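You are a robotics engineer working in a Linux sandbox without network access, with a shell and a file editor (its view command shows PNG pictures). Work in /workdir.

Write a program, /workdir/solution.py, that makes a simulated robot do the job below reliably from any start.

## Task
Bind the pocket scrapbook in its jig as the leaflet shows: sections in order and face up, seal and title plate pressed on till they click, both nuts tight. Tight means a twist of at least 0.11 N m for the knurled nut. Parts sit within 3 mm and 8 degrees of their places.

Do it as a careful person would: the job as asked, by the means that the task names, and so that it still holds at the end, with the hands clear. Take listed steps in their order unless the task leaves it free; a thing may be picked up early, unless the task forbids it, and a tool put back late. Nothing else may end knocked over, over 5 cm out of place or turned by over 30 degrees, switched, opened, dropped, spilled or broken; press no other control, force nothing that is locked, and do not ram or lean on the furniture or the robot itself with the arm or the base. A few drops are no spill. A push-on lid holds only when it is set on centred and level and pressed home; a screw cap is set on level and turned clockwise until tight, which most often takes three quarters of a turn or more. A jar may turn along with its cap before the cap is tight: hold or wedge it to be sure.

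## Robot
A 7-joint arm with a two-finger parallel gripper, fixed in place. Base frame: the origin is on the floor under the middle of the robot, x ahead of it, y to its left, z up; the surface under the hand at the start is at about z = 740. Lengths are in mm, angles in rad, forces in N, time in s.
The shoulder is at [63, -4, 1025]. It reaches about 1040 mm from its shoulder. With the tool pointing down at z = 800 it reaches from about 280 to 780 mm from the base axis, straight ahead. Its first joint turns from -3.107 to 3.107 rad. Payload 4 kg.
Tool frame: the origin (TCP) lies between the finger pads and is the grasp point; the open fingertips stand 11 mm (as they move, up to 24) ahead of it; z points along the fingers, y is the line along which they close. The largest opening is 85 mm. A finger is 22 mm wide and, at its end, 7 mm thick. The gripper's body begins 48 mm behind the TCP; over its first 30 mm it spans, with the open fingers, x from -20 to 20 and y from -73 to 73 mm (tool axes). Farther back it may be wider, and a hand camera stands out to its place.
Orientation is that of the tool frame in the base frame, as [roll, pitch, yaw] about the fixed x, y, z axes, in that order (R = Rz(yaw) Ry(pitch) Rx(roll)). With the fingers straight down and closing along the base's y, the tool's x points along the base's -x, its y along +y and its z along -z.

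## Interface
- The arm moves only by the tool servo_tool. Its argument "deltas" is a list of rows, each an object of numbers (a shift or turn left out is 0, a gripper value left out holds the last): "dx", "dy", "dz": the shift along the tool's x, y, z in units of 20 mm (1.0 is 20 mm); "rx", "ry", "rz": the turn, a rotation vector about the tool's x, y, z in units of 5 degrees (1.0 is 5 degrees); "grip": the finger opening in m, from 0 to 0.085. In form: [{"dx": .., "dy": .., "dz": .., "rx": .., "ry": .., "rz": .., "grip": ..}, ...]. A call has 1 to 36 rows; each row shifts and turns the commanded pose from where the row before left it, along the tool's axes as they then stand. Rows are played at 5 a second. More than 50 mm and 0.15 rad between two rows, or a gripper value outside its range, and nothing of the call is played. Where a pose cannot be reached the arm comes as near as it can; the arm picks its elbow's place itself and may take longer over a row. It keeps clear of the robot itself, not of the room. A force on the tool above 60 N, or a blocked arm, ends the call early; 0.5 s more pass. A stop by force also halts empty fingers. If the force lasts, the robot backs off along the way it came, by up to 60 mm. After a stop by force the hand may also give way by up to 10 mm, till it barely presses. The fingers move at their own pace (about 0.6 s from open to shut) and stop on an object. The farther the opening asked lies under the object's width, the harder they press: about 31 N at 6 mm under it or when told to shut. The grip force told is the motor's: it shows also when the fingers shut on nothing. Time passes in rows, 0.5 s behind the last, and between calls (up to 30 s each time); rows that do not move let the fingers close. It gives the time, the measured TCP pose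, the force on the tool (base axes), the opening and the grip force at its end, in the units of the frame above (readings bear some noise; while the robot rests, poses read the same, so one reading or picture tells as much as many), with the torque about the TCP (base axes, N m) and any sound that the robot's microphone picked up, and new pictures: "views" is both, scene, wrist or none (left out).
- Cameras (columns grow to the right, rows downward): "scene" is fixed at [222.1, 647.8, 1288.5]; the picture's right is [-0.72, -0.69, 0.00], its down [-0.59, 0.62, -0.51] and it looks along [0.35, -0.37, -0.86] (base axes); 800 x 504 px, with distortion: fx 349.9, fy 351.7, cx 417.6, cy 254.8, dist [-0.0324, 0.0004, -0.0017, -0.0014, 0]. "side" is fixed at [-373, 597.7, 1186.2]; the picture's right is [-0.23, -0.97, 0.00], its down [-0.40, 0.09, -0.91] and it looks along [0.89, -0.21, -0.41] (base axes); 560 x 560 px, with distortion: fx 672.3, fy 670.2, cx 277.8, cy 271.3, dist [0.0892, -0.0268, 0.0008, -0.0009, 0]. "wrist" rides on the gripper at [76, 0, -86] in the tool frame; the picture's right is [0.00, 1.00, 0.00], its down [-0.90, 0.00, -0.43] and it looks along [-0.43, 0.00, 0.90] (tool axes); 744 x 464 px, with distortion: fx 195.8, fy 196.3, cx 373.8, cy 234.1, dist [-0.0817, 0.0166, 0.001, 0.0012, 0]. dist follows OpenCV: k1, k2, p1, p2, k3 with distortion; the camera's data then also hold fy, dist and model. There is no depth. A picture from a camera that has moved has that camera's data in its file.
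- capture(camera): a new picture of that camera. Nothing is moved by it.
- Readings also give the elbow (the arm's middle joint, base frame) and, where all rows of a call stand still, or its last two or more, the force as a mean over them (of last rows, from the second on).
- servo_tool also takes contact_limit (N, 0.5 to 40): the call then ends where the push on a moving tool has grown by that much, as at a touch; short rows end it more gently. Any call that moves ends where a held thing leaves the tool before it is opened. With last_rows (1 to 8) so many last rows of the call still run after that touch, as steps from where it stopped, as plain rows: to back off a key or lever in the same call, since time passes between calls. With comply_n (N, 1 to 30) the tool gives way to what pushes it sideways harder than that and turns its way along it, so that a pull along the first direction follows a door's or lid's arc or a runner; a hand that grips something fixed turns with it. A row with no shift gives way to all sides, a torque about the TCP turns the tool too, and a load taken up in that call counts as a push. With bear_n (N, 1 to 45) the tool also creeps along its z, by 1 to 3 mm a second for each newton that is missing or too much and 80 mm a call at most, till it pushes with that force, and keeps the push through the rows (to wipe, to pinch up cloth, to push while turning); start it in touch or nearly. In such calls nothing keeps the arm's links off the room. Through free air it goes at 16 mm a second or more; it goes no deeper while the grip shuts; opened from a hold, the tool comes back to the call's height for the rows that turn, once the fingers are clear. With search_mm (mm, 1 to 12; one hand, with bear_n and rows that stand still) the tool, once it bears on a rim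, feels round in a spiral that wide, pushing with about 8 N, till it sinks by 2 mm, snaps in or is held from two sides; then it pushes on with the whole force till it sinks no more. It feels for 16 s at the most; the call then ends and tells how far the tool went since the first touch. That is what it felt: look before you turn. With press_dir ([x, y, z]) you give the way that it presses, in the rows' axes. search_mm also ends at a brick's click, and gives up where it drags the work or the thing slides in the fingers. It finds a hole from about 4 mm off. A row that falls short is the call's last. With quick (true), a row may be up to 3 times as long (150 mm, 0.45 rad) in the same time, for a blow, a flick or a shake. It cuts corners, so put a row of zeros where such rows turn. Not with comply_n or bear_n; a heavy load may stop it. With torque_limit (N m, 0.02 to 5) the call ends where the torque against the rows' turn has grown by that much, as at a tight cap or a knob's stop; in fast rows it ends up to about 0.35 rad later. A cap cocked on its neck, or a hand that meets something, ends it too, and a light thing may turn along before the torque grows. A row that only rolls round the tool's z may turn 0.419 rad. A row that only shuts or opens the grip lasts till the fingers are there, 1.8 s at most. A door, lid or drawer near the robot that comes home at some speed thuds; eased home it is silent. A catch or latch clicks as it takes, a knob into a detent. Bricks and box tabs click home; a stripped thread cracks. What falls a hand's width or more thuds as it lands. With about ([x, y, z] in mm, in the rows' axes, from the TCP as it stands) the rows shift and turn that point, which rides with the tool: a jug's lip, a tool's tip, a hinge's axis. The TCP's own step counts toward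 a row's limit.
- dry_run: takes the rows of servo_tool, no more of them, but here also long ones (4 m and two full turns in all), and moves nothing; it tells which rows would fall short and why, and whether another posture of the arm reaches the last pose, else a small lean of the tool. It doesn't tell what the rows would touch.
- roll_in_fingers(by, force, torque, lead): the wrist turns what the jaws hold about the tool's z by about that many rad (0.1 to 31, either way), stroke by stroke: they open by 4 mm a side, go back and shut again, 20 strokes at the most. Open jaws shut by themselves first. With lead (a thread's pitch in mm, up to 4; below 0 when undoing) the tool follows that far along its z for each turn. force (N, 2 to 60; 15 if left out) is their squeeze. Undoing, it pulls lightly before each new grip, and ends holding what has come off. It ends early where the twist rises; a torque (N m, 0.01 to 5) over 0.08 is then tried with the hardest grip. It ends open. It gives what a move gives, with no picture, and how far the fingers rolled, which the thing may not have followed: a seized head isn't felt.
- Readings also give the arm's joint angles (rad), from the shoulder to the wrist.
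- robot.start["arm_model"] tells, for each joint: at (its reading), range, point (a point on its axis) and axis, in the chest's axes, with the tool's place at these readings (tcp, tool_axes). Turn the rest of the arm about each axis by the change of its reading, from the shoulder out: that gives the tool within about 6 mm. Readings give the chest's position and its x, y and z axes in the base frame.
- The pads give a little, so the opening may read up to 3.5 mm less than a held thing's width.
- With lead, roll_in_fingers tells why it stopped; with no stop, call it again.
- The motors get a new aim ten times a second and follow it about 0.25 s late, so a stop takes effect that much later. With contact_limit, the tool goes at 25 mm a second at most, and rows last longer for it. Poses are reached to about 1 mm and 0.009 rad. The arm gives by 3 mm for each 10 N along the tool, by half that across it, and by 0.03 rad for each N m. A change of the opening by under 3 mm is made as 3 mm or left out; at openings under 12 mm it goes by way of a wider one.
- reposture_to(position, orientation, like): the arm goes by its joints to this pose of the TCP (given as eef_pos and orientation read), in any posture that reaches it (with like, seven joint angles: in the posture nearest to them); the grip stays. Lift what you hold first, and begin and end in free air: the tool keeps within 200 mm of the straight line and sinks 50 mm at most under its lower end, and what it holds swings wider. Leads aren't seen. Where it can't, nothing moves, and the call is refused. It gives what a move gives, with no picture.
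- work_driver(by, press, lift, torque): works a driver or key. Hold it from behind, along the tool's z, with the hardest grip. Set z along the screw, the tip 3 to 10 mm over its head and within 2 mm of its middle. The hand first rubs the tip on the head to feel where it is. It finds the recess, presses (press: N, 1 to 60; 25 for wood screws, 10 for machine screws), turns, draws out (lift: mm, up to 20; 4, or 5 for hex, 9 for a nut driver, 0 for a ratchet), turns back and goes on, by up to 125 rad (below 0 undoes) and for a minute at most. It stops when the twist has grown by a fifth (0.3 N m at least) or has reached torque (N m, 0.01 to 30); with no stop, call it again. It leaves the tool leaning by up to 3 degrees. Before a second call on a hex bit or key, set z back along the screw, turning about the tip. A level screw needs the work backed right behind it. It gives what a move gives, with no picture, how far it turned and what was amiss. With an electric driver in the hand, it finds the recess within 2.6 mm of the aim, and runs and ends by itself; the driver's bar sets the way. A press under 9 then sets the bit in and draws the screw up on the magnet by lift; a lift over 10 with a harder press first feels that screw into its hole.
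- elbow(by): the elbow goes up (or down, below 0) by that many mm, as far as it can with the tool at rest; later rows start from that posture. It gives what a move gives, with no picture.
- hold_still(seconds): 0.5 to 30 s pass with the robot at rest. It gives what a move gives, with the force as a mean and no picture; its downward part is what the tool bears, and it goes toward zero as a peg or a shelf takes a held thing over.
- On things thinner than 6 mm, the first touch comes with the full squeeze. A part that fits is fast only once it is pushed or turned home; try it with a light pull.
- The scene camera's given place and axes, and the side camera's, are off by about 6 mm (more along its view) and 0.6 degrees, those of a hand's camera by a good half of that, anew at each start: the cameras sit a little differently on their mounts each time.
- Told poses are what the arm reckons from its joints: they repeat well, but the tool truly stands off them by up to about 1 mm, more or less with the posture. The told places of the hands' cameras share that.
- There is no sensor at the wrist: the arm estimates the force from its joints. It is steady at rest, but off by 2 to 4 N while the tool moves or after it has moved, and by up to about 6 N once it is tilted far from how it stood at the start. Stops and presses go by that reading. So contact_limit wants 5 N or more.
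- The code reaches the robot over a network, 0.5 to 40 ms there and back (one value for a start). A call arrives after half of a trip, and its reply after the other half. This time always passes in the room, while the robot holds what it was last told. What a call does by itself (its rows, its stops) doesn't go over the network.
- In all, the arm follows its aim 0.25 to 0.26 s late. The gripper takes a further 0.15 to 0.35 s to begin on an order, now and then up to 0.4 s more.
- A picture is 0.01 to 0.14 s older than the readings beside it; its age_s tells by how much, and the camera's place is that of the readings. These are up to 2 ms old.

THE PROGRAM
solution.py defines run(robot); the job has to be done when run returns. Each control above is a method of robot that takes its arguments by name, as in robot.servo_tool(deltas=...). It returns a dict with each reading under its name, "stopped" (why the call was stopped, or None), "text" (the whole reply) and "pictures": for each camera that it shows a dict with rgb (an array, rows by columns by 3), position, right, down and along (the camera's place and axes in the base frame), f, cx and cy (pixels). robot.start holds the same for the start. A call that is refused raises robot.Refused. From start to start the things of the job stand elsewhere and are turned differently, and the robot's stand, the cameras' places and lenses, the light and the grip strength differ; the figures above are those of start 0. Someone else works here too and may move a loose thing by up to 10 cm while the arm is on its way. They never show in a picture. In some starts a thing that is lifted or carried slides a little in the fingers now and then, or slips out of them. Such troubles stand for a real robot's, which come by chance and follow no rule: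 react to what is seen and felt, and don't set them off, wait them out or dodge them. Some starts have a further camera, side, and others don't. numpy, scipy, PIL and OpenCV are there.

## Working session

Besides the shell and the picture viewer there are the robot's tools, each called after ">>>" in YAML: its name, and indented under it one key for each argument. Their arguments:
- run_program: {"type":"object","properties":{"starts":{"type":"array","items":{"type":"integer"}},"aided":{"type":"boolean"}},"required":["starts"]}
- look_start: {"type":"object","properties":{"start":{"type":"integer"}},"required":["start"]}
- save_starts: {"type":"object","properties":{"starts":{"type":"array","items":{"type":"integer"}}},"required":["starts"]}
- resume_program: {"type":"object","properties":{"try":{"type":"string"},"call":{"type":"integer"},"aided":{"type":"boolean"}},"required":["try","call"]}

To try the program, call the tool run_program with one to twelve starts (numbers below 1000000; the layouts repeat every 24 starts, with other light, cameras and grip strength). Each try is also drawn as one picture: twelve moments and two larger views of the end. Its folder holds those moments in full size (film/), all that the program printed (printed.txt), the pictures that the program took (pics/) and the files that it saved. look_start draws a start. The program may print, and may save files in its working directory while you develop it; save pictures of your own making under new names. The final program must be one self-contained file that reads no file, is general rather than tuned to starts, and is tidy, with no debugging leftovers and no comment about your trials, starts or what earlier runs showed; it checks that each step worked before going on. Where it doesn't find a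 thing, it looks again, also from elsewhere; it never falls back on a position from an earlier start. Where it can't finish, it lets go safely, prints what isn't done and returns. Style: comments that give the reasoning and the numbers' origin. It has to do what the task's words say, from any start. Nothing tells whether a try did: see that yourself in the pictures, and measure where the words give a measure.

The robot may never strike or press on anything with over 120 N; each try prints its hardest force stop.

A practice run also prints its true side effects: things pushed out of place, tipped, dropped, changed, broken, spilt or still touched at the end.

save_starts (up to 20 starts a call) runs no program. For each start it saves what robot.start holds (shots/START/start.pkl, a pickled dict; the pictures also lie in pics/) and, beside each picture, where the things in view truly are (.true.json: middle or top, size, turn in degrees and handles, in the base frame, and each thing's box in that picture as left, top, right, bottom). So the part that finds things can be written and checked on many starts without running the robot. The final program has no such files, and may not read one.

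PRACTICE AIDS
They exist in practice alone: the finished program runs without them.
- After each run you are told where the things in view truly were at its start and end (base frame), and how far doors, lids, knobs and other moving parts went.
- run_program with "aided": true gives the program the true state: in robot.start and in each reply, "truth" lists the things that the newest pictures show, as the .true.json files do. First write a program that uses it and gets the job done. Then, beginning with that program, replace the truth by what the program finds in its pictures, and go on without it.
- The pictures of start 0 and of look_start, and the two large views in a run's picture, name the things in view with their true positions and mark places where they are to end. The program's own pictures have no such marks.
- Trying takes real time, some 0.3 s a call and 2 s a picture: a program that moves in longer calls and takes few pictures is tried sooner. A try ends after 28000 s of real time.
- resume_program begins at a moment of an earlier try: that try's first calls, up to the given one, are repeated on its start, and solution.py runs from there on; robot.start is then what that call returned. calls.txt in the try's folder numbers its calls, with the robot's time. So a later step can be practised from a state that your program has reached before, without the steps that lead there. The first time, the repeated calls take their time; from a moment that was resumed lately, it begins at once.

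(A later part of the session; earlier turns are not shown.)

>>> run_program:
  starts: [299,300,301,302,303,304,305,306,307,308,309,310]

```text
start 299: the program ran to its end; ended at 1357 s after 746 calls; force stops 0; side effects: none; picture: runs/079_start299/film.png
truly, at the start (base frame, mm): binding jig middle [403.0, 487.0, 751.0], turned 178.0 degrees; back cover middle [282.0, 304.0, 783.0], turned 152.0 degrees; road map section middle [652.0, 503.0, 753.0], turned 8.0 degrees; marbled section middle [116.0, 315.0, 753.0], turned 2.0 degrees; ledger section middle [675.0, 365.0, 753.0], turned 12.0 degrees; bus ticket section middle [291.0, 457.0, 753.0], turned 0.0 degrees; postage section middle [738.0, 518.0, 753.0], turned 8.0 degrees; music section middle [204.0, 316.0, 753.0], turned 1.0 degrees; blue patterned section middle [565.0, 488.0, 753.0], turned 12.0 degrees; moth section middle [115.0, 455.0, 753.0], turned 0.0 degrees; dictionary section middle [762.0, 380.0, 753.0], turned 8.0 degrees; shell section middle [203.0, 456.0, 753.0], turned 2.0 degrees; front cover middle [588.0, 350.0, 753.0], turned 10.0 degrees; brass spine strip middle [437.0, 617.0, 752.0], turned 86.0 degrees; bee seal medallion middle [379.0, 333.0, 754.0], turned -14.0 degrees; title plate middle [441.0, 317.0, 753.0], turned -14.0 degrees
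truly, at the end (base frame, mm): binding jig middle [403.0, 487.0, 751.0], turned 178.0 degrees; back cover middle [403.0, 487.0, 789.0], turned -1.0 degrees; road map section middle [403.0, 487.0, 763.0], turned -1.0 degrees; marbled section middle [403.0, 487.0, 768.0], turned -1.0 degrees; ledger section middle [403.0, 487.0, 772.0], turned -1.0 degrees; bus ticket section middle [403.0, 486.0, 777.0], turned -1.0 degrees; postage section middle [403.0, 487.0, 781.0], turned -1.0 degrees; music section middle [403.0, 487.0, 785.0], turned -1.0 degrees; blue patterned section middle [403.0, 488.0, 790.0], turned -1.0 degrees; moth section middle [403.0, 487.0, 794.0], turned -1.0 degrees; dictionary section middle [403.0, 488.0, 799.0], turned -1.0 degrees; shell section middle [403.0, 487.0, 803.0], turned -1.0 degrees; front cover middle [403.0, 487.0, 808.0], turned -1.0 degrees; brass spine strip middle [384.0, 487.0, 810.0], turned 179.0 degrees; bee seal medallion middle [412.0, 463.0, 812.0], turned -2.0 degrees; title plate middle [412.0, 511.0, 811.0], turned 0.0 degrees
The scrapbook is bound.

start 300: the program ran to its end; ended at 1607 s after 838 calls; force stops 0; side effects: none; picture: runs/079_start300/film.png
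truly, at the start (base frame, mm): binding jig middle [491.0, 244.0, 751.0], turned -45.0 degrees; back cover middle [265.0, 263.0, 783.0], turned -49.0 degrees; road map section middle [745.0, 120.0, 753.0], turned -50.0 degrees; marbled section middle [149.0, 395.0, 753.0], turned -48.0 degrees; ledger section middle [642.0, 26.0, 753.0], turned -46.0 degrees; bus ticket section middle [371.0, 355.0, 753.0], turned -50.0 degrees; postage section middle [805.0, 55.0, 753.0], turned -50.0 degrees; music section middle [207.0, 329.0, 753.0], turned -48.0 degrees; blue patterned section middle [686.0, 185.0, 753.0], turned -46.0 degrees; moth section middle [255.0, 487.0, 753.0], turned -50.0 degrees; dictionary section middle [701.0, -39.0, 753.0], turned -50.0 degrees; shell section middle [313.0, 421.0, 753.0], turned -48.0 degrees; front cover middle [582.0, 91.0, 753.0], turned -48.0 degrees; brass spine strip middle [608.0, 333.0, 752.0], turned 72.0 degrees; bee seal medallion middle [387.0, 132.0, 754.0], turned -59.0 degrees; title plate middle [420.0, 77.0, 753.0], turned -59.0 degrees
truly, at the end (base frame, mm): binding jig middle [491.0, 244.0, 751.0], turned -45.0 degrees; back cover middle [491.0, 244.0, 789.0], turned -46.0 degrees; road map section middle [491.0, 245.0, 763.0], turned -45.0 degrees; marbled section middle [492.0, 244.0, 768.0], turned -45.0 degrees; ledger section middle [491.0, 244.0, 772.0], turned -46.0 degrees; bus ticket section middle [491.0, 244.0, 777.0], turned -46.0 degrees; postage section middle [492.0, 244.0, 781.0], turned -46.0 degrees; music section middle [491.0, 243.0, 785.0], turned -46.0 degrees; blue patterned section middle [491.0, 243.0, 790.0], turned -46.0 degrees; moth section middle [491.0, 243.0, 794.0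], turned -46.0 degrees; dictionary section middle [492.0, 244.0, 799.0], turned -46.0 degrees; shell section middle [491.0, 243.0, 803.0], turned -46.0 degrees; front cover middle [492.0, 244.0, 808.0], turned -45.0 degrees; brass spine strip middle [478.0, 257.0, 810.0], turned 134.0 degrees; bee seal medallion middle [481.0, 221.0, 812.0], turned -47.0 degrees; title plate middle [515.0, 255.0, 811.0], turned -45.0 degrees
The scrapbook is bound.

start 301: the program ran to its end; ended at 1273 s after 726 calls; force stops 1, the hardest at 60 N; side effects: none; picture: runs/079_start301/film.png
truly, at the start (base frame, mm): binding jig middle [633.0, 103.0, 751.0], turned -45.0 degrees; back cover middle [417.0, 67.0, 783.0], turned 157.0 degrees; road map section middle [820.0, -24.0, 753.0], turned -39.0 degrees; marbled section middle [330.0, 223.0, 753.0], turned -48.0 degrees; ledger section middle [737.0, -136.0, 753.0], turned -35.0 degrees; bus ticket section middle [552.0, 182.0, 753.0], turned -50.0 degrees; postage section middle [891.0, -77.0, 753.0], turned -39.0 degrees; music section middle [388.0, 157.0, 753.0], turned -48.0 degrees; blue patterned section middle [750.0, 28.0, 753.0], turned -35.0 degrees; moth section middle [436.0, 315.0, 753.0], turned -50.0 degrees; dictionary section middle [807.0, -189.0, 753.0], turned -39.0 degrees; shell section middle [494.0, 249.0, 753.0], turned -48.0 degrees; front cover middle [666.0, -84.0, 753.0], turned -37.0 degrees; brass spine strip middle [722.0, 186.0, 752.0], turned 36.0 degrees; bee seal medallion middle [503.0, -15.0, 754.0], turned -36.0 degrees; title plate middle [555.0, -53.0, 753.0], turned -36.0 degrees
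truly, at the end (base frame, mm): binding jig middle [633.0, 103.0, 751.0], turned -45.0 degrees; back cover middle [633.0, 102.0, 789.0], turned -46.0 degrees; road map section middle [632.0, 102.0, 763.0], turned -46.0 degrees; marbled section middle [632.0, 103.0, 768.0], turned -45.0 degrees; ledger section middle [632.0, 103.0, 772.0], turned -46.0 degrees; bus ticket section middle [633.0, 103.0, 777.0], turned -45.0 degrees; postage section middle [633.0, 102.0, 781.0], turned -46.0 degrees; music section middle [633.0, 103.0, 785.0], turned -46.0 degrees; blue patterned section middle [633.0, 103.0, 790.0], turned -46.0 degrees; moth section middle [633.0, 103.0, 794.0], turned -46.0 degrees; dictionary section middle [633.0, 103.0, 799.0], turned -45.0 degrees; shell section middle [633.0, 103.0, 803.0], turned -45.0 degrees; front cover middle [633.0, 103.0, 808.0], turned -45.0 degrees; brass spine strip middle [619.0, 116.0, 810.0], turned 135.0 degrees; bee seal medallion middle [622.0, 80.0, 812.0], turned -45.0 degrees; title plate middle [656.0, 114.0, 811.0], turned -46.0 degrees
The scrapbook is bound.

start 302: the program ran to its end; ended at 1150 s after 638 calls; force stops 0; side effects: none; picture: runs/079_start302/film.png
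truly, at the start (base frame, mm): binding jig middle [385.0, -492.0, 751.0], turned -135.0 degrees; back cover middle [581.0, -152.0, 774.0], turned -167.0 degrees; road map section middle [252.0, -658.0, 753.0], turned -140.0 degrees; marbled section middle [498.0, -184.0, 753.0], turned -134.0 degrees; ledger section middle [157.0, -555.0, 753.0], turned -136.0 degrees; bus ticket section middle [474.0, -407.0, 753.0], turned -136.0 degrees; postage section middle [187.0, -718.0, 753.0], turned -140.0 degrees; music section middle [436.0, -247.0, 753.0], turned -134.0 degrees; blue patterned section middle [317.0, -599.0, 753.0], turned -136.0 degrees; moth section middle [598.0, -282.0, 753.0], turned -136.0 degrees; dictionary section middle [92.0, -614.0, 753.0], turned -140.0 degrees; shell section middle [536.0, -345.0, 753.0], turned -134.0 degrees; front cover middle [222.0, -495.0, 753.0], turned -138.0 degrees; brass spine strip middle [493.0, -551.0, 752.0], turned -31.0 degrees; bee seal medallion middle [281.0, -360.0, 754.0], turned -144.0 degrees; title plate middle [229.0, -397.0, 753.0], turned -144.0 degrees
truly, at the end (base frame, mm): binding jig middle [385.0, -492.0, 751.0], turned -135.0 degrees; back cover middle [385.0, -492.0, 789.0], turned -135.0 degrees; road map section middle [385.0, -492.0, 763.0], turned -135.0 degrees; marbled section middle [386.0, -491.0, 768.0], turned -135.0 degrees; ledger section middle [386.0, -491.0, 772.0], turned -134.0 degrees; bus ticket section middle [386.0, -491.0, 777.0], turned -134.0 degrees; postage section middle [386.0, -491.0, 781.0], turned -135.0 degrees; music section middle [385.0, -491.0, 785.0], turned -135.0 degrees; blue patterned section middle [385.0, -491.0, 790.0], turned -135.0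 degrees; moth section middle [386.0, -491.0, 794.0], turned -135.0 degrees; dictionary section middle [386.0, -491.0, 799.0], turned -135.0 degrees; shell section middle [386.0, -492.0, 803.0], turned -134.0 degrees; front cover middle [386.0, -491.0, 808.0], turned -135.0 degrees; brass spine strip middle [399.0, -478.0, 810.0], turned 45.0 degrees; bee seal medallion middle [363.0, -481.0, 812.0], turned -135.0 degrees; title plate middle [397.0, -515.0, 811.0], turned -135.0 degrees
The scrapbook is bound.

start 303: the program ran to its end; ended at 1120 s after 605 calls; force stops 0; side effects: none; picture: runs/079_start303/film.png
truly, at the start (base frame, mm): binding jig middle [275.0, 520.0, 751.0], turned 0.0 degrees; back cover middle [151.0, 423.0, 783.0], turned 3.0 degrees; road map section middle [533.0, 562.0, 753.0], turned -10.0 degrees; marbled section middle [-24.0, 413.0, 753.0], turned 4.0 degrees; ledger section middle [514.0, 423.0, 753.0], turned -6.0 degrees; bus ticket section middle [143.0, 562.0, 753.0], turned 2.0 degrees; postage section middle [620.0, 550.0, 753.0], turned -10.0 degrees; music section middle [64.0, 418.0, 753.0], turned 4.0 degrees; blue patterned section middle [446.0, 574.0, 753.0], turned -6.0 degrees; moth section middle [-32.0, 552.0, 753.0], turned 2.0 degrees; dictionary section middle [601.0, 411.0, 753.0], turned -10.0 degrees; shell section middle [56.0, 557.0, 753.0], turned 4.0 degrees; front cover middle [426.0, 435.0, 753.0], turned -8.0 degrees; brass spine strip middle [281.0, 657.0, 752.0], turned 99.0 degrees; bee seal medallion middle [245.0, 374.0, 754.0], turned 22.0 degrees; title plate middle [304.0, 398.0, 753.0], turned 22.0 degrees
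truly, at the end (base frame, mm): binding jig middle [275.0, 520.0, 751.0], turned 0.0 degrees; back cover middle [275.0, 520.0, 789.0], turned 0.0 degrees; road map section middle [275.0, 520.0, 763.0], turned 1.0 degrees; marbled section middle [275.0, 520.0, 768.0], turned 1.0 degrees; ledger section middle [275.0, 520.0, 772.0], turned 1.0 degrees; bus ticket section middle [275.0, 520.0, 777.0], turned 1.0 degrees; postage section middle [275.0, 520.0, 781.0], turned 1.0 degrees; music section middle [275.0, 520.0, 785.0], turned 1.0 degrees; blue patterned section middle [275.0, 521.0, 790.0], turned 1.0 degrees; moth section middle [275.0, 521.0, 794.0], turned 0.0 degrees; shell section middle [275.0, 521.0, 803.0], turned 1.0 degrees; front cover middle [275.0, 521.0, 808.0], turned 1.0 degrees; brass spine strip middle [255.0, 520.0, 810.0], turned -180.0 degrees; bee seal medallion middle [285.0, 497.0, 812.0], turned 0.0 degrees; title plate middle [284.0, 545.0, 811.0], turned 2.0 degrees; knurled nut middle [256.0, 485.0, 817.0], turned -16.0 degrees
The scrapbook is bound.

start 304: the program ran to its end; ended at 1125 s after 616 calls; force stops 0; side effects: none; picture: runs/079_start304/film.png
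truly, at the start (base frame, mm): binding jig middle [325.0, 470.0, 751.0], turned 0.0 degrees; back cover middle [161.0, 389.0, 783.0], turned 19.0 degrees; road map section middle [520.0, 467.0, 753.0], turned 0.0 degrees; marbled section middle [-4.0, 375.0, 753.0], turned 0.0 degrees; ledger section middle [525.0, 327.0, 753.0], turned 4.0 degrees; bus ticket section middle [174.0, 512.0, 753.0], turned -2.0 degrees; postage section middle [608.0, 471.0, 753.0], turned 0.0 degrees; music section middle [84.0, 374.0, 753.0], turned 0.0 degrees; blue patterned section middle [432.0, 464.0, 753.0], turned 4.0 degrees; moth section middle [-2.0, 515.0, 753.0], turned -2.0 degrees; dictionary section middle [613.0, 331.0, 753.0], turned 0.0 degrees; shell section middle [86.0, 514.0, 753.0], turned 0.0 degrees; front cover middle [437.0, 324.0, 753.0], turned 2.0 degrees; brass spine strip middle [304.0, 589.0, 752.0], turned 88.0 degrees; bee seal medallion middle [258.0, 339.0, 754.0], turned -14.0 degrees; title plate middle [320.0, 323.0, 753.0], turned -14.0 degrees
truly, at the end (base frame, mm): binding jig middle [325.0, 470.0, 751.0], turned 0.0 degrees; back cover middle [325.0, 470.0, 789.0], turned -1.0 degrees; road map section middle [325.0, 470.0, 763.0], turned 0.0 degrees; marbled section middle [325.0, 470.0, 768.0], turned -1.0 degrees; ledger section middle [325.0, 470.0, 772.0], turned 0.0 degrees; bus ticket section middle [325.0, 470.0, 777.0], turned -1.0 degrees; postage section middle [325.0, 469.0, 781.0], turned -1.0 degrees; music section middle [325.0, 470.0, 785.0], turned -1.0 degrees; blue patterned section middle [325.0, 470.0, 790.0], turned 0.0 degrees; moth section middle [325.0, 470.0, 794.0], turned 0.0 degrees; dictionary section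 middle [325.0, 470.0, 799.0], turned 0.0 degrees; shell section middle [325.0, 470.0, 803.0], turned 0.0 degrees; front cover middle [325.0, 470.0, 808.0], turned 0.0 degrees; brass spine strip middle [306.0, 469.0, 810.0], turned 180.0 degrees; bee seal medallion middle [334.0, 446.0, 812.0], turned 1.0 degrees; title plate middle [334.0, 494.0, 811.0], turned 0.0 degrees
The scrapbook is bound.

start 305: the program ran to its end; ended at 1298 s after 732 calls; force stops 1, the hardest at 60 N; side effects: none; picture: runs/079_start305/film.png
truly, at the start (base frame, mm): binding jig middle [325.0, 520.0, 751.0], turned 0.0 degrees; back cover middle [-59.0, 454.0, 772.0], turned 5.0 degrees; road map section middle [563.0, 531.0, 753.0], turned 0.0 degrees; marbled section middle [25.0, 402.0, 753.0], turned 0.0 degrees; ledger section middle [568.0, 391.0, 753.0], turned 4.0 degrees; bus ticket section middle [204.0, 538.0, 753.0], turned -2.0 degrees; postage section middle [651.0, 535.0, 753.0], turned 0.0 degrees; music section middle [113.0, 400.0, 753.0], turned 0.0 degrees; blue patterned section middle [475.0, 528.0, 753.0], turned 4.0 degrees; moth section middle [28.0, 542.0, 753.0], turned -2.0 degrees; dictionary section middle [656.0, 395.0, 753.0], turned 0.0 degrees; shell section middle [116.0, 540.0, 753.0], turned 0.0 degrees; front cover middle [481.0, 388.0, 753.0], turned 2.0 degrees; brass spine strip middle [323.0, 647.0, 752.0], turned 87.0 degrees; bee seal medallion middle [297.0, 378.0, 754.0], turned -15.0 degrees; title plate middle [358.0, 361.0, 753.0], turned -15.0 degrees
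truly, at the end (base frame, mm): binding jig middle [325.0, 520.0, 751.0], turned 0.0 degrees; back cover middle [325.0, 520.0, 789.0], turned 0.0 degrees; road map section middle [325.0, 519.0, 763.0], turned 0.0 degrees; marbled section middle [326.0, 520.0, 768.0], turned 0.0 degrees; ledger section middle [326.0, 519.0, 772.0], turned 0.0 degrees; bus ticket section middle [326.0, 519.0, 777.0], turned 0.0 degrees; postage section middle [325.0, 519.0, 781.0], turned 0.0 degrees; music section middle [326.0, 520.0, 785.0], turned 0.0 degrees; blue patterned section middle [326.0, 519.0, 790.0], turned 0.0 degrees; moth section middle [326.0, 520.0, 794.0], turned 0.0 degrees; dictionary section middle [325.0, 520.0, 799.0], turned 0.0 degrees; shell section middle [325.0, 519.0, 803.0], turned 0.0 degrees; front cover middle [325.0, 519.0, 808.0], turned 0.0 degrees; brass spine strip middle [306.0, 519.0, 810.0], turned -180.0 degrees; bee seal medallion middle [334.0, 496.0, 812.0], turned -1.0 degrees; title plate middle [334.0, 544.0, 811.0], turned 1.0 degrees
The scrapbook is bound.

start 306: the program ran to its end; ended at 1268 s after 718 calls; force stops 0; side effects: none; picture: runs/079_start306/film.png
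truly, at the start (base frame, mm): binding jig middle [491.0, 456.0, 751.0], turned -45.0 degrees; back cover middle [304.0, 541.0, 782.0], turned -51.0 degrees; road map section middle [669.0, 346.0, 753.0], turned -39.0 degrees; marbled section middle [227.0, 670.0, 753.0], turned -49.0 degrees; ledger section middle [584.0, 235.0, 753.0], turned -35.0 degrees; bus ticket section middle [448.0, 624.0, 753.0], turned -51.0 degrees; postage section middle [739.0, 292.0, 753.0], turned -39.0 degrees; music section middle [284.0, 602.0, 753.0], turned -49.0 degrees; blue patterned section middle [599.0, 399.0, 753.0], turned -35.0 degrees; moth section middle [335.0, 759.0, 753.0], turned -51.0 degrees; dictionary section middle [654.0, 181.0, 753.0], turned -39.0 degrees; shell section middle [391.0, 692.0, 753.0], turned -49.0 degrees; front cover middle [514.0, 288.0, 753.0], turned -37.0 degrees; brass spine strip middle [583.0, 551.0, 752.0], turned 30.0 degrees; bee seal medallion middle [357.0, 416.0, 754.0], turned -41.0 degrees; title plate middle [405.0, 374.0, 753.0], turned -41.0 degrees
truly, at the end (base frame, mm): binding jig middle [491.0, 456.0, 751.0], turned -45.0 degrees; back cover middle [491.0, 456.0, 789.0], turned -45.0 degrees; road map section middle [492.0, 456.0, 763.0], turned -45.0 degrees; marbled section middle [491.0, 457.0, 768.0], turned -45.0 degrees; ledger section middle [491.0, 457.0, 772.0], turned -45.0 degrees; bus ticket section middle [491.0, 456.0, 777.0], turned -45.0 degrees; postage section middle [491.0, 456.0, 781.0], turned -44.0 degrees; music section middle [491.0, 456.0, 785.0], turned -45.0 degrees; blue patterned section middle [492.0, 456.0, 790.0], turned -45.0 degrees; moth section middle [491.0, 456.0, 794.0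], turned -44.0 degrees; dictionary section middle [491.0, 456.0, 799.0], turned -44.0 degrees; shell section middle [492.0, 457.0, 803.0], turned -44.0 degrees; front cover middle [492.0, 456.0, 808.0], turned -45.0 degrees; brass spine strip middle [477.0, 470.0, 810.0], turned -45.0 degrees; bee seal medallion middle [481.0, 433.0, 812.0], turned -46.0 degrees; title plate middle [515.0, 467.0, 811.0], turned -45.0 degrees
The scrapbook is bound.

start 307: the program ran to its end; ended at 1221 s after 671 calls; force stops 1, the hardest at 60 N; side effects: none; picture: runs/079_start307/film.png
truly, at the start (base frame, mm): binding jig middle [622.0, 158.0, 751.0], turned -31.0 degrees; back cover middle [420.0, 206.0, 783.0], turned -29.0 degrees; road map section middle [808.0, 7.0, 753.0], turned -48.0 degrees; marbled section middle [292.0, 311.0, 753.0], turned -41.0 degrees; ledger section middle [706.0, -90.0, 753.0], turned -44.0 degrees; bus ticket section middle [517.0, 298.0, 753.0], turned -43.0 degrees; postage section middle [868.0, -57.0, 753.0], turned -48.0 degrees; music section middle [358.0, 253.0, 753.0], turned -41.0 degrees; blue patterned section middle [747.0, 71.0, 753.0], turned -44.0 degrees; moth section middle [386.0, 416.0, 753.0], turned -43.0 degrees; dictionary section middle [767.0, -153.0, 753.0], turned -48.0 degrees; shell section middle [451.0, 357.0, 753.0], turned -41.0 degrees; front cover middle [646.0, -26.0, 753.0], turned -46.0 degrees; brass spine strip middle [798.0, 221.0, 752.0], turned 47.0 degrees; bee seal medallion middle [507.0, 83.0, 754.0], turned -35.0 degrees; title plate middle [559.0, 46.0, 753.0], turned -35.0 degrees
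truly, at the end (base frame, mm): binding jig middle [622.0, 158.0, 751.0], turned -31.0 degrees; back cover middle [621.0, 158.0, 789.0], turned -31.0 degrees; road map section middle [621.0, 158.0, 763.0], turned -31.0 degrees; marbled section middle [621.0, 158.0, 768.0], turned -30.0 degrees; ledger section middle [621.0, 158.0, 772.0], turned -31.0 degrees; bus ticket section middle [621.0, 158.0, 777.0], turned -30.0 degrees; postage section middle [621.0, 158.0, 781.0], turned -31.0 degrees; music section middle [621.0, 158.0, 785.0], turned -30.0 degrees; blue patterned section middle [621.0, 157.0, 790.0], turned -31.0 degrees; moth section middle [622.0, 158.0, 794.0], turned -30.0 degrees; dictionary section middle [621.0, 158.0, 799.0], turned -30.0 degrees; shell section middle [621.0, 158.0, 803.0], turned -30.0 degrees; front cover middle [621.0, 158.0, 808.0], turned -31.0 degrees; brass spine strip middle [605.0, 168.0, 810.0], turned 149.0 degrees; bee seal medallion middle [617.0, 133.0, 812.0], turned -34.0 degrees; title plate middle [641.0, 174.0, 811.0], turned -31.0 degrees
The scrapbook is bound.

start 308: the program ran to its end; ended at 1112 s after 676 calls; force stops 0; side effects: none; picture: runs/079_start308/film.png
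truly, at the start (base frame, mm): binding jig middle [375.0, 470.0, 751.0], turned 0.0 degrees; back cover middle [211.0, 329.0, 783.0], turned 150.0 degrees; road map section middle [583.0, 479.0, 753.0], turned 11.0 degrees; marbled section middle [28.0, 356.0, 753.0], turned 4.0 degrees; ledger section middle [615.0, 342.0, 753.0], turned 15.0 degrees; bus ticket section middle [197.0, 505.0, 753.0], turned 2.0 degrees; postage section middle [668.0, 499.0, 753.0], turned 11.0 degrees; music section middle [116.0, 361.0, 753.0], turned 4.0 degrees; blue patterned section middle [497.0, 458.0, 753.0], turned 15.0 degrees; moth section middle [21.0, 496.0, 753.0], turned 2.0 degrees; dictionary section middle [700.0, 363.0, 753.0], turned 11.0 degrees; shell section middle [109.0, 501.0, 753.0], turned 4.0 degrees; front cover middle [529.0, 322.0, 753.0], turned 13.0 degrees; brass spine strip middle [430.0, 615.0, 752.0], turned 63.0 degrees; bee seal medallion middle [309.0, 325.0, 754.0], turned 16.0 degrees; title plate middle [371.0, 343.0, 753.0], turned 16.0 degrees
truly, at the end (base frame, mm): binding jig middle [375.0, 470.0, 751.0], turned 0.0 degrees; back cover middle [376.0, 470.0, 790.0], turned 0.0 degrees; road map section middle [375.0, 470.0, 763.0], turned 0.0 degrees; marbled section middle [376.0, 470.0, 768.0], turned 0.0 degrees; ledger section middle [376.0, 470.0, 772.0], turned 0.0 degrees; bus ticket section middle [375.0, 470.0, 777.0], turned 0.0 degrees; postage section middle [375.0, 469.0, 781.0], turned 0.0 degrees; music section middle [300.0, 534.0, 751.0], turned -5.0 degrees; blue patterned section middle [497.0, 458.0, 753.0], turned 15.0 degrees; moth section middle [21.0, 496.0, 753.0], turned 2.0 degrees; dictionary section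 middle [701.0, 363.0, 753.0], turned 11.0 degrees; shell section middle [109.0, 501.0, 753.0], turned 4.0 degrees; front cover middle [529.0, 322.0, 753.0], turned 13.0 degrees; brass spine strip middle [430.0, 615.0, 752.0], turned 63.0 degrees; bee seal medallion middle [309.0, 325.0, 754.0], turned 16.0 degrees; title plate middle [371.0, 343.0, 753.0], turned 16.0 degrees
too long

start 309: the program ran to its end; ended at 1218 s after 690 calls; force stops 1, the hardest at 60 N; side effects: none; picture: runs/079_start309/film.png
truly, at the start (base frame, mm): binding jig middle [425.0, 470.0, 751.0], turned 0.0 degrees; back cover middle [312.0, 372.0, 783.0], turned 4.0 degrees; road map section middle [655.0, 475.0, 753.0], turned -1.0 degrees; marbled section middle [139.0, 339.0, 753.0], turned 9.0 degrees; ledger section middle [659.0, 335.0, 753.0], turned 3.0 degrees; bus ticket section middle [295.0, 501.0, 753.0], turned 7.0 degrees; postage section middle [743.0, 477.0, 753.0], turned -1.0 degrees; music section middle [226.0, 350.0, 753.0], turned 9.0 degrees; blue patterned section middle [567.0, 472.0, 753.0], turned 3.0 degrees; moth section middle [120.0, 477.0, 753.0], turned 7.0 degrees; dictionary section middle [747.0, 337.0, 753.0], turned -1.0 degrees; shell section middle [207.0, 489.0, 753.0], turned 9.0 degrees; front cover middle [571.0, 332.0, 753.0], turned 1.0 degrees; brass spine strip middle [444.0, 621.0, 752.0], turned 61.0 degrees; bee seal medallion middle [412.0, 351.0, 754.0], turned 1.0 degrees; title plate middle [476.0, 353.0, 753.0], turned 1.0 degrees
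truly, at the end (base frame, mm): binding jig middle [425.0, 470.0, 751.0], turned 0.0 degrees; back cover middle [425.0, 470.0, 789.0], turned 0.0 degrees; road map section middle [425.0, 470.0, 763.0], turned 0.0 degrees; marbled section middle [425.0, 470.0, 768.0], turned 1.0 degrees; ledger section middle [425.0, 470.0, 772.0], turned 0.0 degrees; bus ticket section middle [425.0, 470.0, 777.0], turned 1.0 degrees; postage section middle [425.0, 470.0, 781.0], turned 0.0 degrees; music section middle [424.0, 470.0, 785.0], turned 0.0 degrees; blue patterned section middle [425.0, 470.0, 790.0], turned 0.0 degrees; moth section middle [425.0, 470.0, 794.0], turned 1.0 degrees; dictionary section middle [425.0, 470.0, 799.0], turned 1.0 degrees; shell section middle [425.0, 470.0, 803.0], turned 1.0 degrees; front cover middle [425.0, 470.0, 808.0], turned 1.0 degrees; brass spine strip middle [406.0, 470.0, 810.0], turned -179.0 degrees; bee seal medallion middle [434.0, 447.0, 812.0], turned 0.0 degrees; title plate middle [433.0, 495.0, 811.0], turned 0.0 degrees
The scrapbook is bound.

start 310: the program ran to its end; ended at 1165 s after 649 calls; force stops 0; side effects: none; picture: runs/079_start310/film.png
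truly, at the start (base frame, mm): binding jig middle [425.0, 470.0, 751.0], turned 0.0 degrees; back cover middle [310.0, 362.0, 783.0], turned 3.0 degrees; road map section middle [617.0, 453.0, 753.0], turned -2.0 degrees; marbled section middle [134.0, 353.0, 753.0], turned 4.0 degrees; ledger section middle [618.0, 313.0, 753.0], turned 2.0 degrees; bus ticket section middle [302.0, 502.0, 753.0], turned 2.0 degrees; postage section middle [705.0, 454.0, 753.0], turned -2.0 degrees; music section middle [222.0, 358.0, 753.0], turned 4.0 degrees; blue patterned section middle [529.0, 453.0, 753.0], turned 2.0 degrees; moth section middle [127.0, 493.0, 753.0], turned 2.0 degrees; dictionary section middle [706.0, 314.0, 753.0], turned -2.0 degrees; shell section middle [214.0, 498.0, 753.0], turned 4.0 degrees; front cover middle [530.0, 313.0, 753.0], turned 0.0 degrees; brass spine strip middle [461.0, 578.0, 752.0], turned 91.0 degrees; bee seal medallion middle [395.0, 355.0, 754.0], turned -14.0 degrees; title plate middle [457.0, 339.0, 753.0], turned -14.0 degrees
truly, at the end (base frame, mm): binding jig middle [425.0, 470.0, 751.0], turned 0.0 degrees; back cover middle [425.0, 470.0, 789.0], turned -1.0 degrees; road map section middle [425.0, 471.0, 763.0], turned 0.0 degrees; marbled section middle [425.0, 471.0, 768.0], turned 0.0 degrees; ledger section middle [425.0, 469.0, 772.0], turned -1.0 degrees; bus ticket section middle [425.0, 469.0, 777.0], turned -1.0 degrees; postage section middle [425.0, 469.0, 781.0], turned -1.0 degrees; music section middle [426.0, 470.0, 785.0], turned 0.0 degrees; blue patterned section middle [425.0, 470.0, 790.0], turned 0.0 degrees; moth section middle [425.0, 470.0, 794.0], turned -1.0 degrees; dictionary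 section middle [425.0, 471.0, 799.0], turned 0.0 degrees; shell section middle [425.0, 469.0, 803.0], turned -1.0 degrees; front cover middle [425.0, 469.0, 808.0], turned -1.0 degrees; brass spine strip middle [406.0, 470.0, 810.0], turned 179.0 degrees; bee seal medallion middle [434.0, 445.0, 812.0], turned 0.0 degrees; title plate middle [435.0, 493.0, 811.0], turned -1.0 degrees
The scrapbook is bound.
```

```bash
cd /workdir && grep -n "== " runs/079_start308/log.txt | tail -3; awk '/== .* music/{f=1} f' runs/079_start308/log.txt | cut -c1-220 | head -90
```

```text
74:[245 c161 v62] == thread bus ticket section cpu 40
88:[274 c184 v70] == thread postage section cpu 43
109:[326 c227 v81] == thread music section cpu 47
[326 c227 v81] == thread music section cpu 47
[326 c227 v81]   bookfit 2 [-0.1   0.25] -0.2 sup 0.73 shown 0.98
[332 c231 v83]   locate q 0.91 (-259.4,-108.8,755.7 y3.9 t0.1) from (-259.4,-108.8,755.5 y4.0 t0.8)
[333 c232 v83]  grasp music section (-259.4,-108.8,755.7 y3.9 t0.1) side 90 lean [0. 0.] roll 13 cover 8.9 open 68 at [0. 0.] doubt 12.2
[337 c235 v83]   grip 44 53.9 [0.4, -1.6, -3.0]
[337 c236 v84]   hold [-0.41 -0.4   0.72] [ 0.   -0.46 -0.03] sup 0.98 0.98 op 53.9
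[341 c239 v85]   bookfit 1 [0.44 0.19] 0.7 sup 0.84 shown 0.57
[344 c240 v85] STOP stopped in row 12: the held thing left the tool; the commanded pose is now the measured one (-75.0,-30.8,807.3 y89.9 t0.6) [-1.9, -1.9, -3.6] 43.7
[344 c240 v85] SETBACK stopped in row 12: the held thing left the tool; the commanded pose is now the measured one
[344 c240 v85]  recover NoneType (-75.0,-30.8,807.3 y89.9 t0.6) 43.7
[350 c245 v87]   bookfit 2 [ 0.31 -0.42] 0.1 sup 0.74 shown 0.99
[354 c247 v88]   note music section [('(121.4,-11.1,755.6 y15.4 t0.9)', 0.94)]
[359 c249 v89]   note music section [('(325.2,-106.8,754.8 y11.4 t1.0)', 0.92), ('(288.3,-114.2,759.5 y-168.4 t11.9)', 0.58)]
[365 c251 v90]   note music section [('(325.2,-106.8,754.8 y11.4 t1.0)', 0.92), ('(153.3,-146.7,756.2 y13.6 t2.7)', 0.84), ('(288.4,-114.1,759.4 y-168.3 t11.7)', 0.58)]
[369 c253 v91]   locate q 0.5 (288.0,-113.9,759.5 y-168.6 t11.2) from (288.4,-114.1,759.4 y-168.3 t11.7)
[375 c255 v92]   note music section [('(122.5,-11.2,755.2 y15.4 t0.3)', 0.97), ('(-266.7,31.0,755.9 y3.9 t0.6)', 0.96), ('(-73.0,-30.8,754.3 y-0.0 t21.2)', 0.89), ('(153.3,-146.7,756.2 y13.6 t2.7)', 0.84), ('(-187.5,-35.
[375 c255 v92]   note overturned music section [('(-187.7,-35.2,765.5 y-86.9 t8.0)', 0.59)]
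[391 c257 v93]   note music section [('(-72.9,-30.2,754.5 y0.1 t20.9)', 0.89)]
[395 c259 v94]   locate q 0.88 (-73.0,-30.3,755.0 y0.0 t21.4) from (-72.9,-30.2,754.5 y0.1 t20.9)
[396 c260 v94]  grasp music section (-73.0,-30.3,755.0 y0.0 t21.4) side 90 lean [0. 0.] roll 28 cover 2.5 open 68 at [0. 0.] doubt 12.6
[400 c262 v94]   feel reach_down True above goal 9.9 side [-2.74 -0.13] F [-2.4, -0.4, -1.0]
[401 c263 v94]   reach_down True (-73.0,-30.3,755.0 y0.0 t21.4) over goal 2.5
[402 c264 v94]   grip 44 44.3 [-1.8, -0.7, -1.3]
[403 c265 v94]   grip 68 68.5 [-2.0, 1.2, -3.5]
[407 c269 v95]   note music section [('(-71.7,-30.8,754.5 y0.1 t21.6)', 0.96)]
[411 c271 v96]   locate q 0.92 (-71.9,-30.8,754.6 y0.0 t21.3) from (-71.7,-30.8,754.5 y0.1 t21.6)
[413 c272 v96]  grasp music section (-71.9,-30.8,754.6 y0.0 t21.3) side 90 lean [0. 0.] roll 29 cover 2.2 open 68 at [ -0. -12.] doubt 11.4
[416 c274 v96]   feel reach_down True above goal 9.5 side [-3.33 -0.45] F [-0.1, -0.9, -0.1]
[417 c275 v96]   reach_down True (-71.9,-30.8,754.6 y0.0 t21.3) over goal 2.2
[418 c276 v96]   grip 44 44.3 [0.1, -1.6, -0.5]
[420 c277 v96]   grip 68 68.5 [0.0, -0.7, -2.3]
[424 c281 v97]   note music section [('(-72.2,-30.5,754.9 y0.1 t21.9)', 0.96)]
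[427 c283 v98]   locate q 0.91 (-72.2,-30.5,755.0 y0.0 t22.0) from (-72.2,-30.5,754.9 y0.1 t21.9)
[429 c284 v98]  grasp music section (-72.2,-30.5,755.0 y0.0 t22.0) side 90 lean [0. 0.] roll 28 cover 2.2 open 68 at [ 0. 12.] doubt 11.3
[432 c286 v98]   feel reach_down True above goal 9.8 side [-3.24 -0.18] F [-1.9, 0.3, -0.4]
[432 c286 v98]   reach_down False (-72.2,-30.5,755.0 y0.0 t22.0) over goal -1.6
[437 c290 v99]   note music section [('(-72.0,-31.1,754.3 y-0.0 t21.5)', 0.96)]
[442 c292 v100]   locate q 0.92 (-72.0,-30.9,753.9 y0.0 t21.2) from (-72.0,-31.1,754.3 y-0.0 t21.5)
[442 c292 v100]  DRAG music section (-72.0,-30.9,753.9 y0.0 t21.2)
[448 c294 v100]   feel drag True above goal 19.7 side [-0.1  -0.05] F [-2.4, -3.1, -0.8]
[450 c295 v100]   wiped [-25.     0.05   0.  ] (-110.5,-30.3,770.4 y60.9 t0.4) [1.2, -2.9, 2.4]
[455 c299 v101]   note overturned music section [('(-193.8,-36.8,759.8 y-87.2 t0.7)', 0.6)]
[460 c302 v102]   note overturned music section [('(-194.2,-36.2,760.4 y-87.1 t5.7)', 0.61)]
[465 c304 v103]   locate q 0.53 (-193.9,-37.1,756.1 y-87.0 t8.0) from (-194.2,-36.2,760.4 y-87.1 t5.7)
[474 c307 v104]   note overturned music section []
[479 c309 v105]   note music section []
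[486 c311 v106]   note overturned music section []
[491 c313 v107]   note music section [('(-266.7,31.0,755.9 y3.9 t0.6)', 0.96), ('(-72.6,-30.7,754.2 y0.1 t21.3)', 0.91), ('(-187.5,-35.2,766.0 y-86.9 t8.6)', 0.6)]
[491 c313 v107]   note overturned music section [('(-189.6,-34.9,761.1 y-86.9 t5.5)', 0.61)]
[503 c315 v108]   note music section [('(-72.5,-30.9,754.4 y0.1 t20.7)', 0.92)]
[507 c317 v109]   locate q 0.91 (-72.6,-30.9,754.7 y0.0 t21.8) from (-72.5,-30.9,754.4 y0.1 t20.7)
[508 c318 v109]  grasp music section (-72.6,-30.9,754.7 y0.0 t21.8) side 90 lean [0. 0.] roll 28 cover 1.9 open 68 at [0. 0.] doubt 12.2
[512 c320 v109]   feel reach_down True above goal 9.6 side [-3.69 -0.09] F [-1.3, -0.8, -0.4]
[512 c320 v109]   reach_down False (-72.6,-30.9,754.7 y0.0 t21.8) over goal -1.6
[516 c324 v110]   note music section [('(-72.4,-30.6,754.2 y0.0 t21.5)', 0.97)]
[520 c326 v111]   locate q 0.94 (-72.6,-30.7,754.8 y0.0 t21.3) from (-72.4,-30.6,754.2 y0.0 t21.5)
[522 c327 v111]  grasp music section (-72.6,-30.7,754.8 y0.0 t21.3) side 90 lean [0. 0.] roll 29 cover 2.4 open 68 at [ -0. -12.] doubt 12.1
[525 c329 v111]   feel reach_down True above goal 9.8 side [-3.85  0.37] F [-1.1, -0.9, -1.7]
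[525 c329 v111]   reach_down False (-72.6,-30.7,754.8 y0.0 t21.3) over goal -1.4
[529 c333 v112]   note music section [('(-72.9,-30.5,754.6 y0.1 t21.5)', 0.97), ('(33.1,-17.2,779.1 y4.5 t40.3)', 0.75)]
[533 c335 v113]   locate q 0.89 (-72.8,-30.5,754.9 y0.0 t21.9) from (-72.9,-30.5,754.6 y0.1 t21.5)
[534 c336 v113]  grasp music section (-72.8,-30.5,754.9 y0.0 t21.9) side 90 lean [0. 0.] roll 28 cover 2.1 open 68 at [ 0. 12.] doubt 11.9
[538 c338 v113]   feel reach_down True above goal 9.6 side [-3.44  0.51] F [-1.3, -2.1, 0.1]
[538 c338 v113]   reach_down False (-72.8,-30.5,754.9 y0.0 t21.9) over goal -1.7
[542 c342 v114]   note music section [('(-72.6,-31.0,754.0 y0.0 t21.2)', 0.97)]
[546 c344 v115]   locate q 0.93 (-72.7,-31.2,754.2 y-0.2 t21.0) from (-72.6,-31.0,754.0 y0.0 t21.2)
[546 c344 v115]  DRAG music section (-72.7,-31.2,754.2 y-0.2 t21.0)
[553 c346 v115]   feel drag True above goal 19.0 side [-0.39 -0.67] F [-1.0, -0.5, -1.8]
[555 c347 v115]   wiped [-17.59  17.77   0.  ] (-104.0,-14.2,773.2 y60.8 t0.3) [-0.1, -5.0, 6.3]
[562 c353 v116]   note music section [('(122.5,-11.2,755.2 y15.4 t0.3)', 0.97)]
[568 c357 v117]   note music section [('(-266.3,30.9,754.9 y4.2 t0.5)', 0.97), ('(-189.2,-33.9,761.0 y-87.2 t2.0)', 0.61)]
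[568 c357 v117]   note overturned music section []
[580 c359 v118]   note music section [('(-72.4,-30.7,754.5 y0.0 t22.3)', 0.98), ('(-266.3,30.9,754.9 y4.2 t0.5)', 0.97), ('(-189.2,-33.9,761.0 y-87.2 t2.0)', 0.61)]
[580 c359 v118]   note overturned music section [('(-189.6,-34.9,761.1 y-86.9 t5.5)', 0.61)]
[591 c361 v119]   note music section [('(-72.6,-30.6,754.4 y0.1 t21.8)', 0.98)]
[595 c363 v120]   locate q 0.95 (-72.8,-30.8,754.5 y0.0 t21.7) from (-72.6,-30.6,754.4 y0.1 t21.8)
[596 c364 v120]  grasp music section (-72.8,-30.8,754.5 y0.0 t21.7) side 90 lean [0. 0.] roll 28 cover 1.9 open 68 at [0. 0.] doubt 11.8
[600 c367 v120]   feel reach_down True above goal 9.7 side [-3.48  0.32] F [-0.5, -1.2, -2.3]
[600 c367 v120]   reach_down False (-72.8,-30.8,754.5 y0.0 t21.7) over goal -1.6
[605 c371 v121]   note music section [('(-72.5,-30.7,754.4 y0.0 t21.0)', 0.98)]
[608 c373 v122]   locate q 0.94 (-72.4,-30.6,754.3 y0.0 t22.0) from (-72.5,-30.7,754.4 y0.0 t21.0)
[610 c374 v122]  grasp music section (-72.4,-30.6,754.3 y0.0 t22.0) side 90 lean [ 2. -0.] roll 29 cover 1.7 open 68 at [ -0. -12.] doubt 11.7
[613 c376 v122]   feel reach_down True above goal 9.7 side [-3.48  0.21] F [-1.4, -0.4, -1.5]
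[613 c376 v122]   reach_down False (-72.4,-30.6,754.3 y0.0 t22.0) over goal -1.6
[615 c377 v122] SETBACK the fingers don't get round the music section
[615 c377 v122]  recover NoneType (-92.2,-42.2,809.0 y89.8 t19.7) 68.5
[622 c383 v124]   bookfit 2 [-0.29  0.35] 0.3 sup 0.74 shown 0.99
[625 c385 v125]   note music section [('(-72.4,-30.6,754.2 y0.2 t22.0)', 0.98)]
[628 c387 v126]   locate q 0.93 (-72.4,-30.7,754.7 y0.1 t21.6) from (-72.4,-30.6,754.2 y0.2 t22.0)
[630 c388 v126]  grasp music section (-72.4,-30.7,754.7 y0.1 t21.6) side 90 lean [0. 0.] roll 28 cover 2.0 open 68 at [ 0. 12.] doubt 16.5
```

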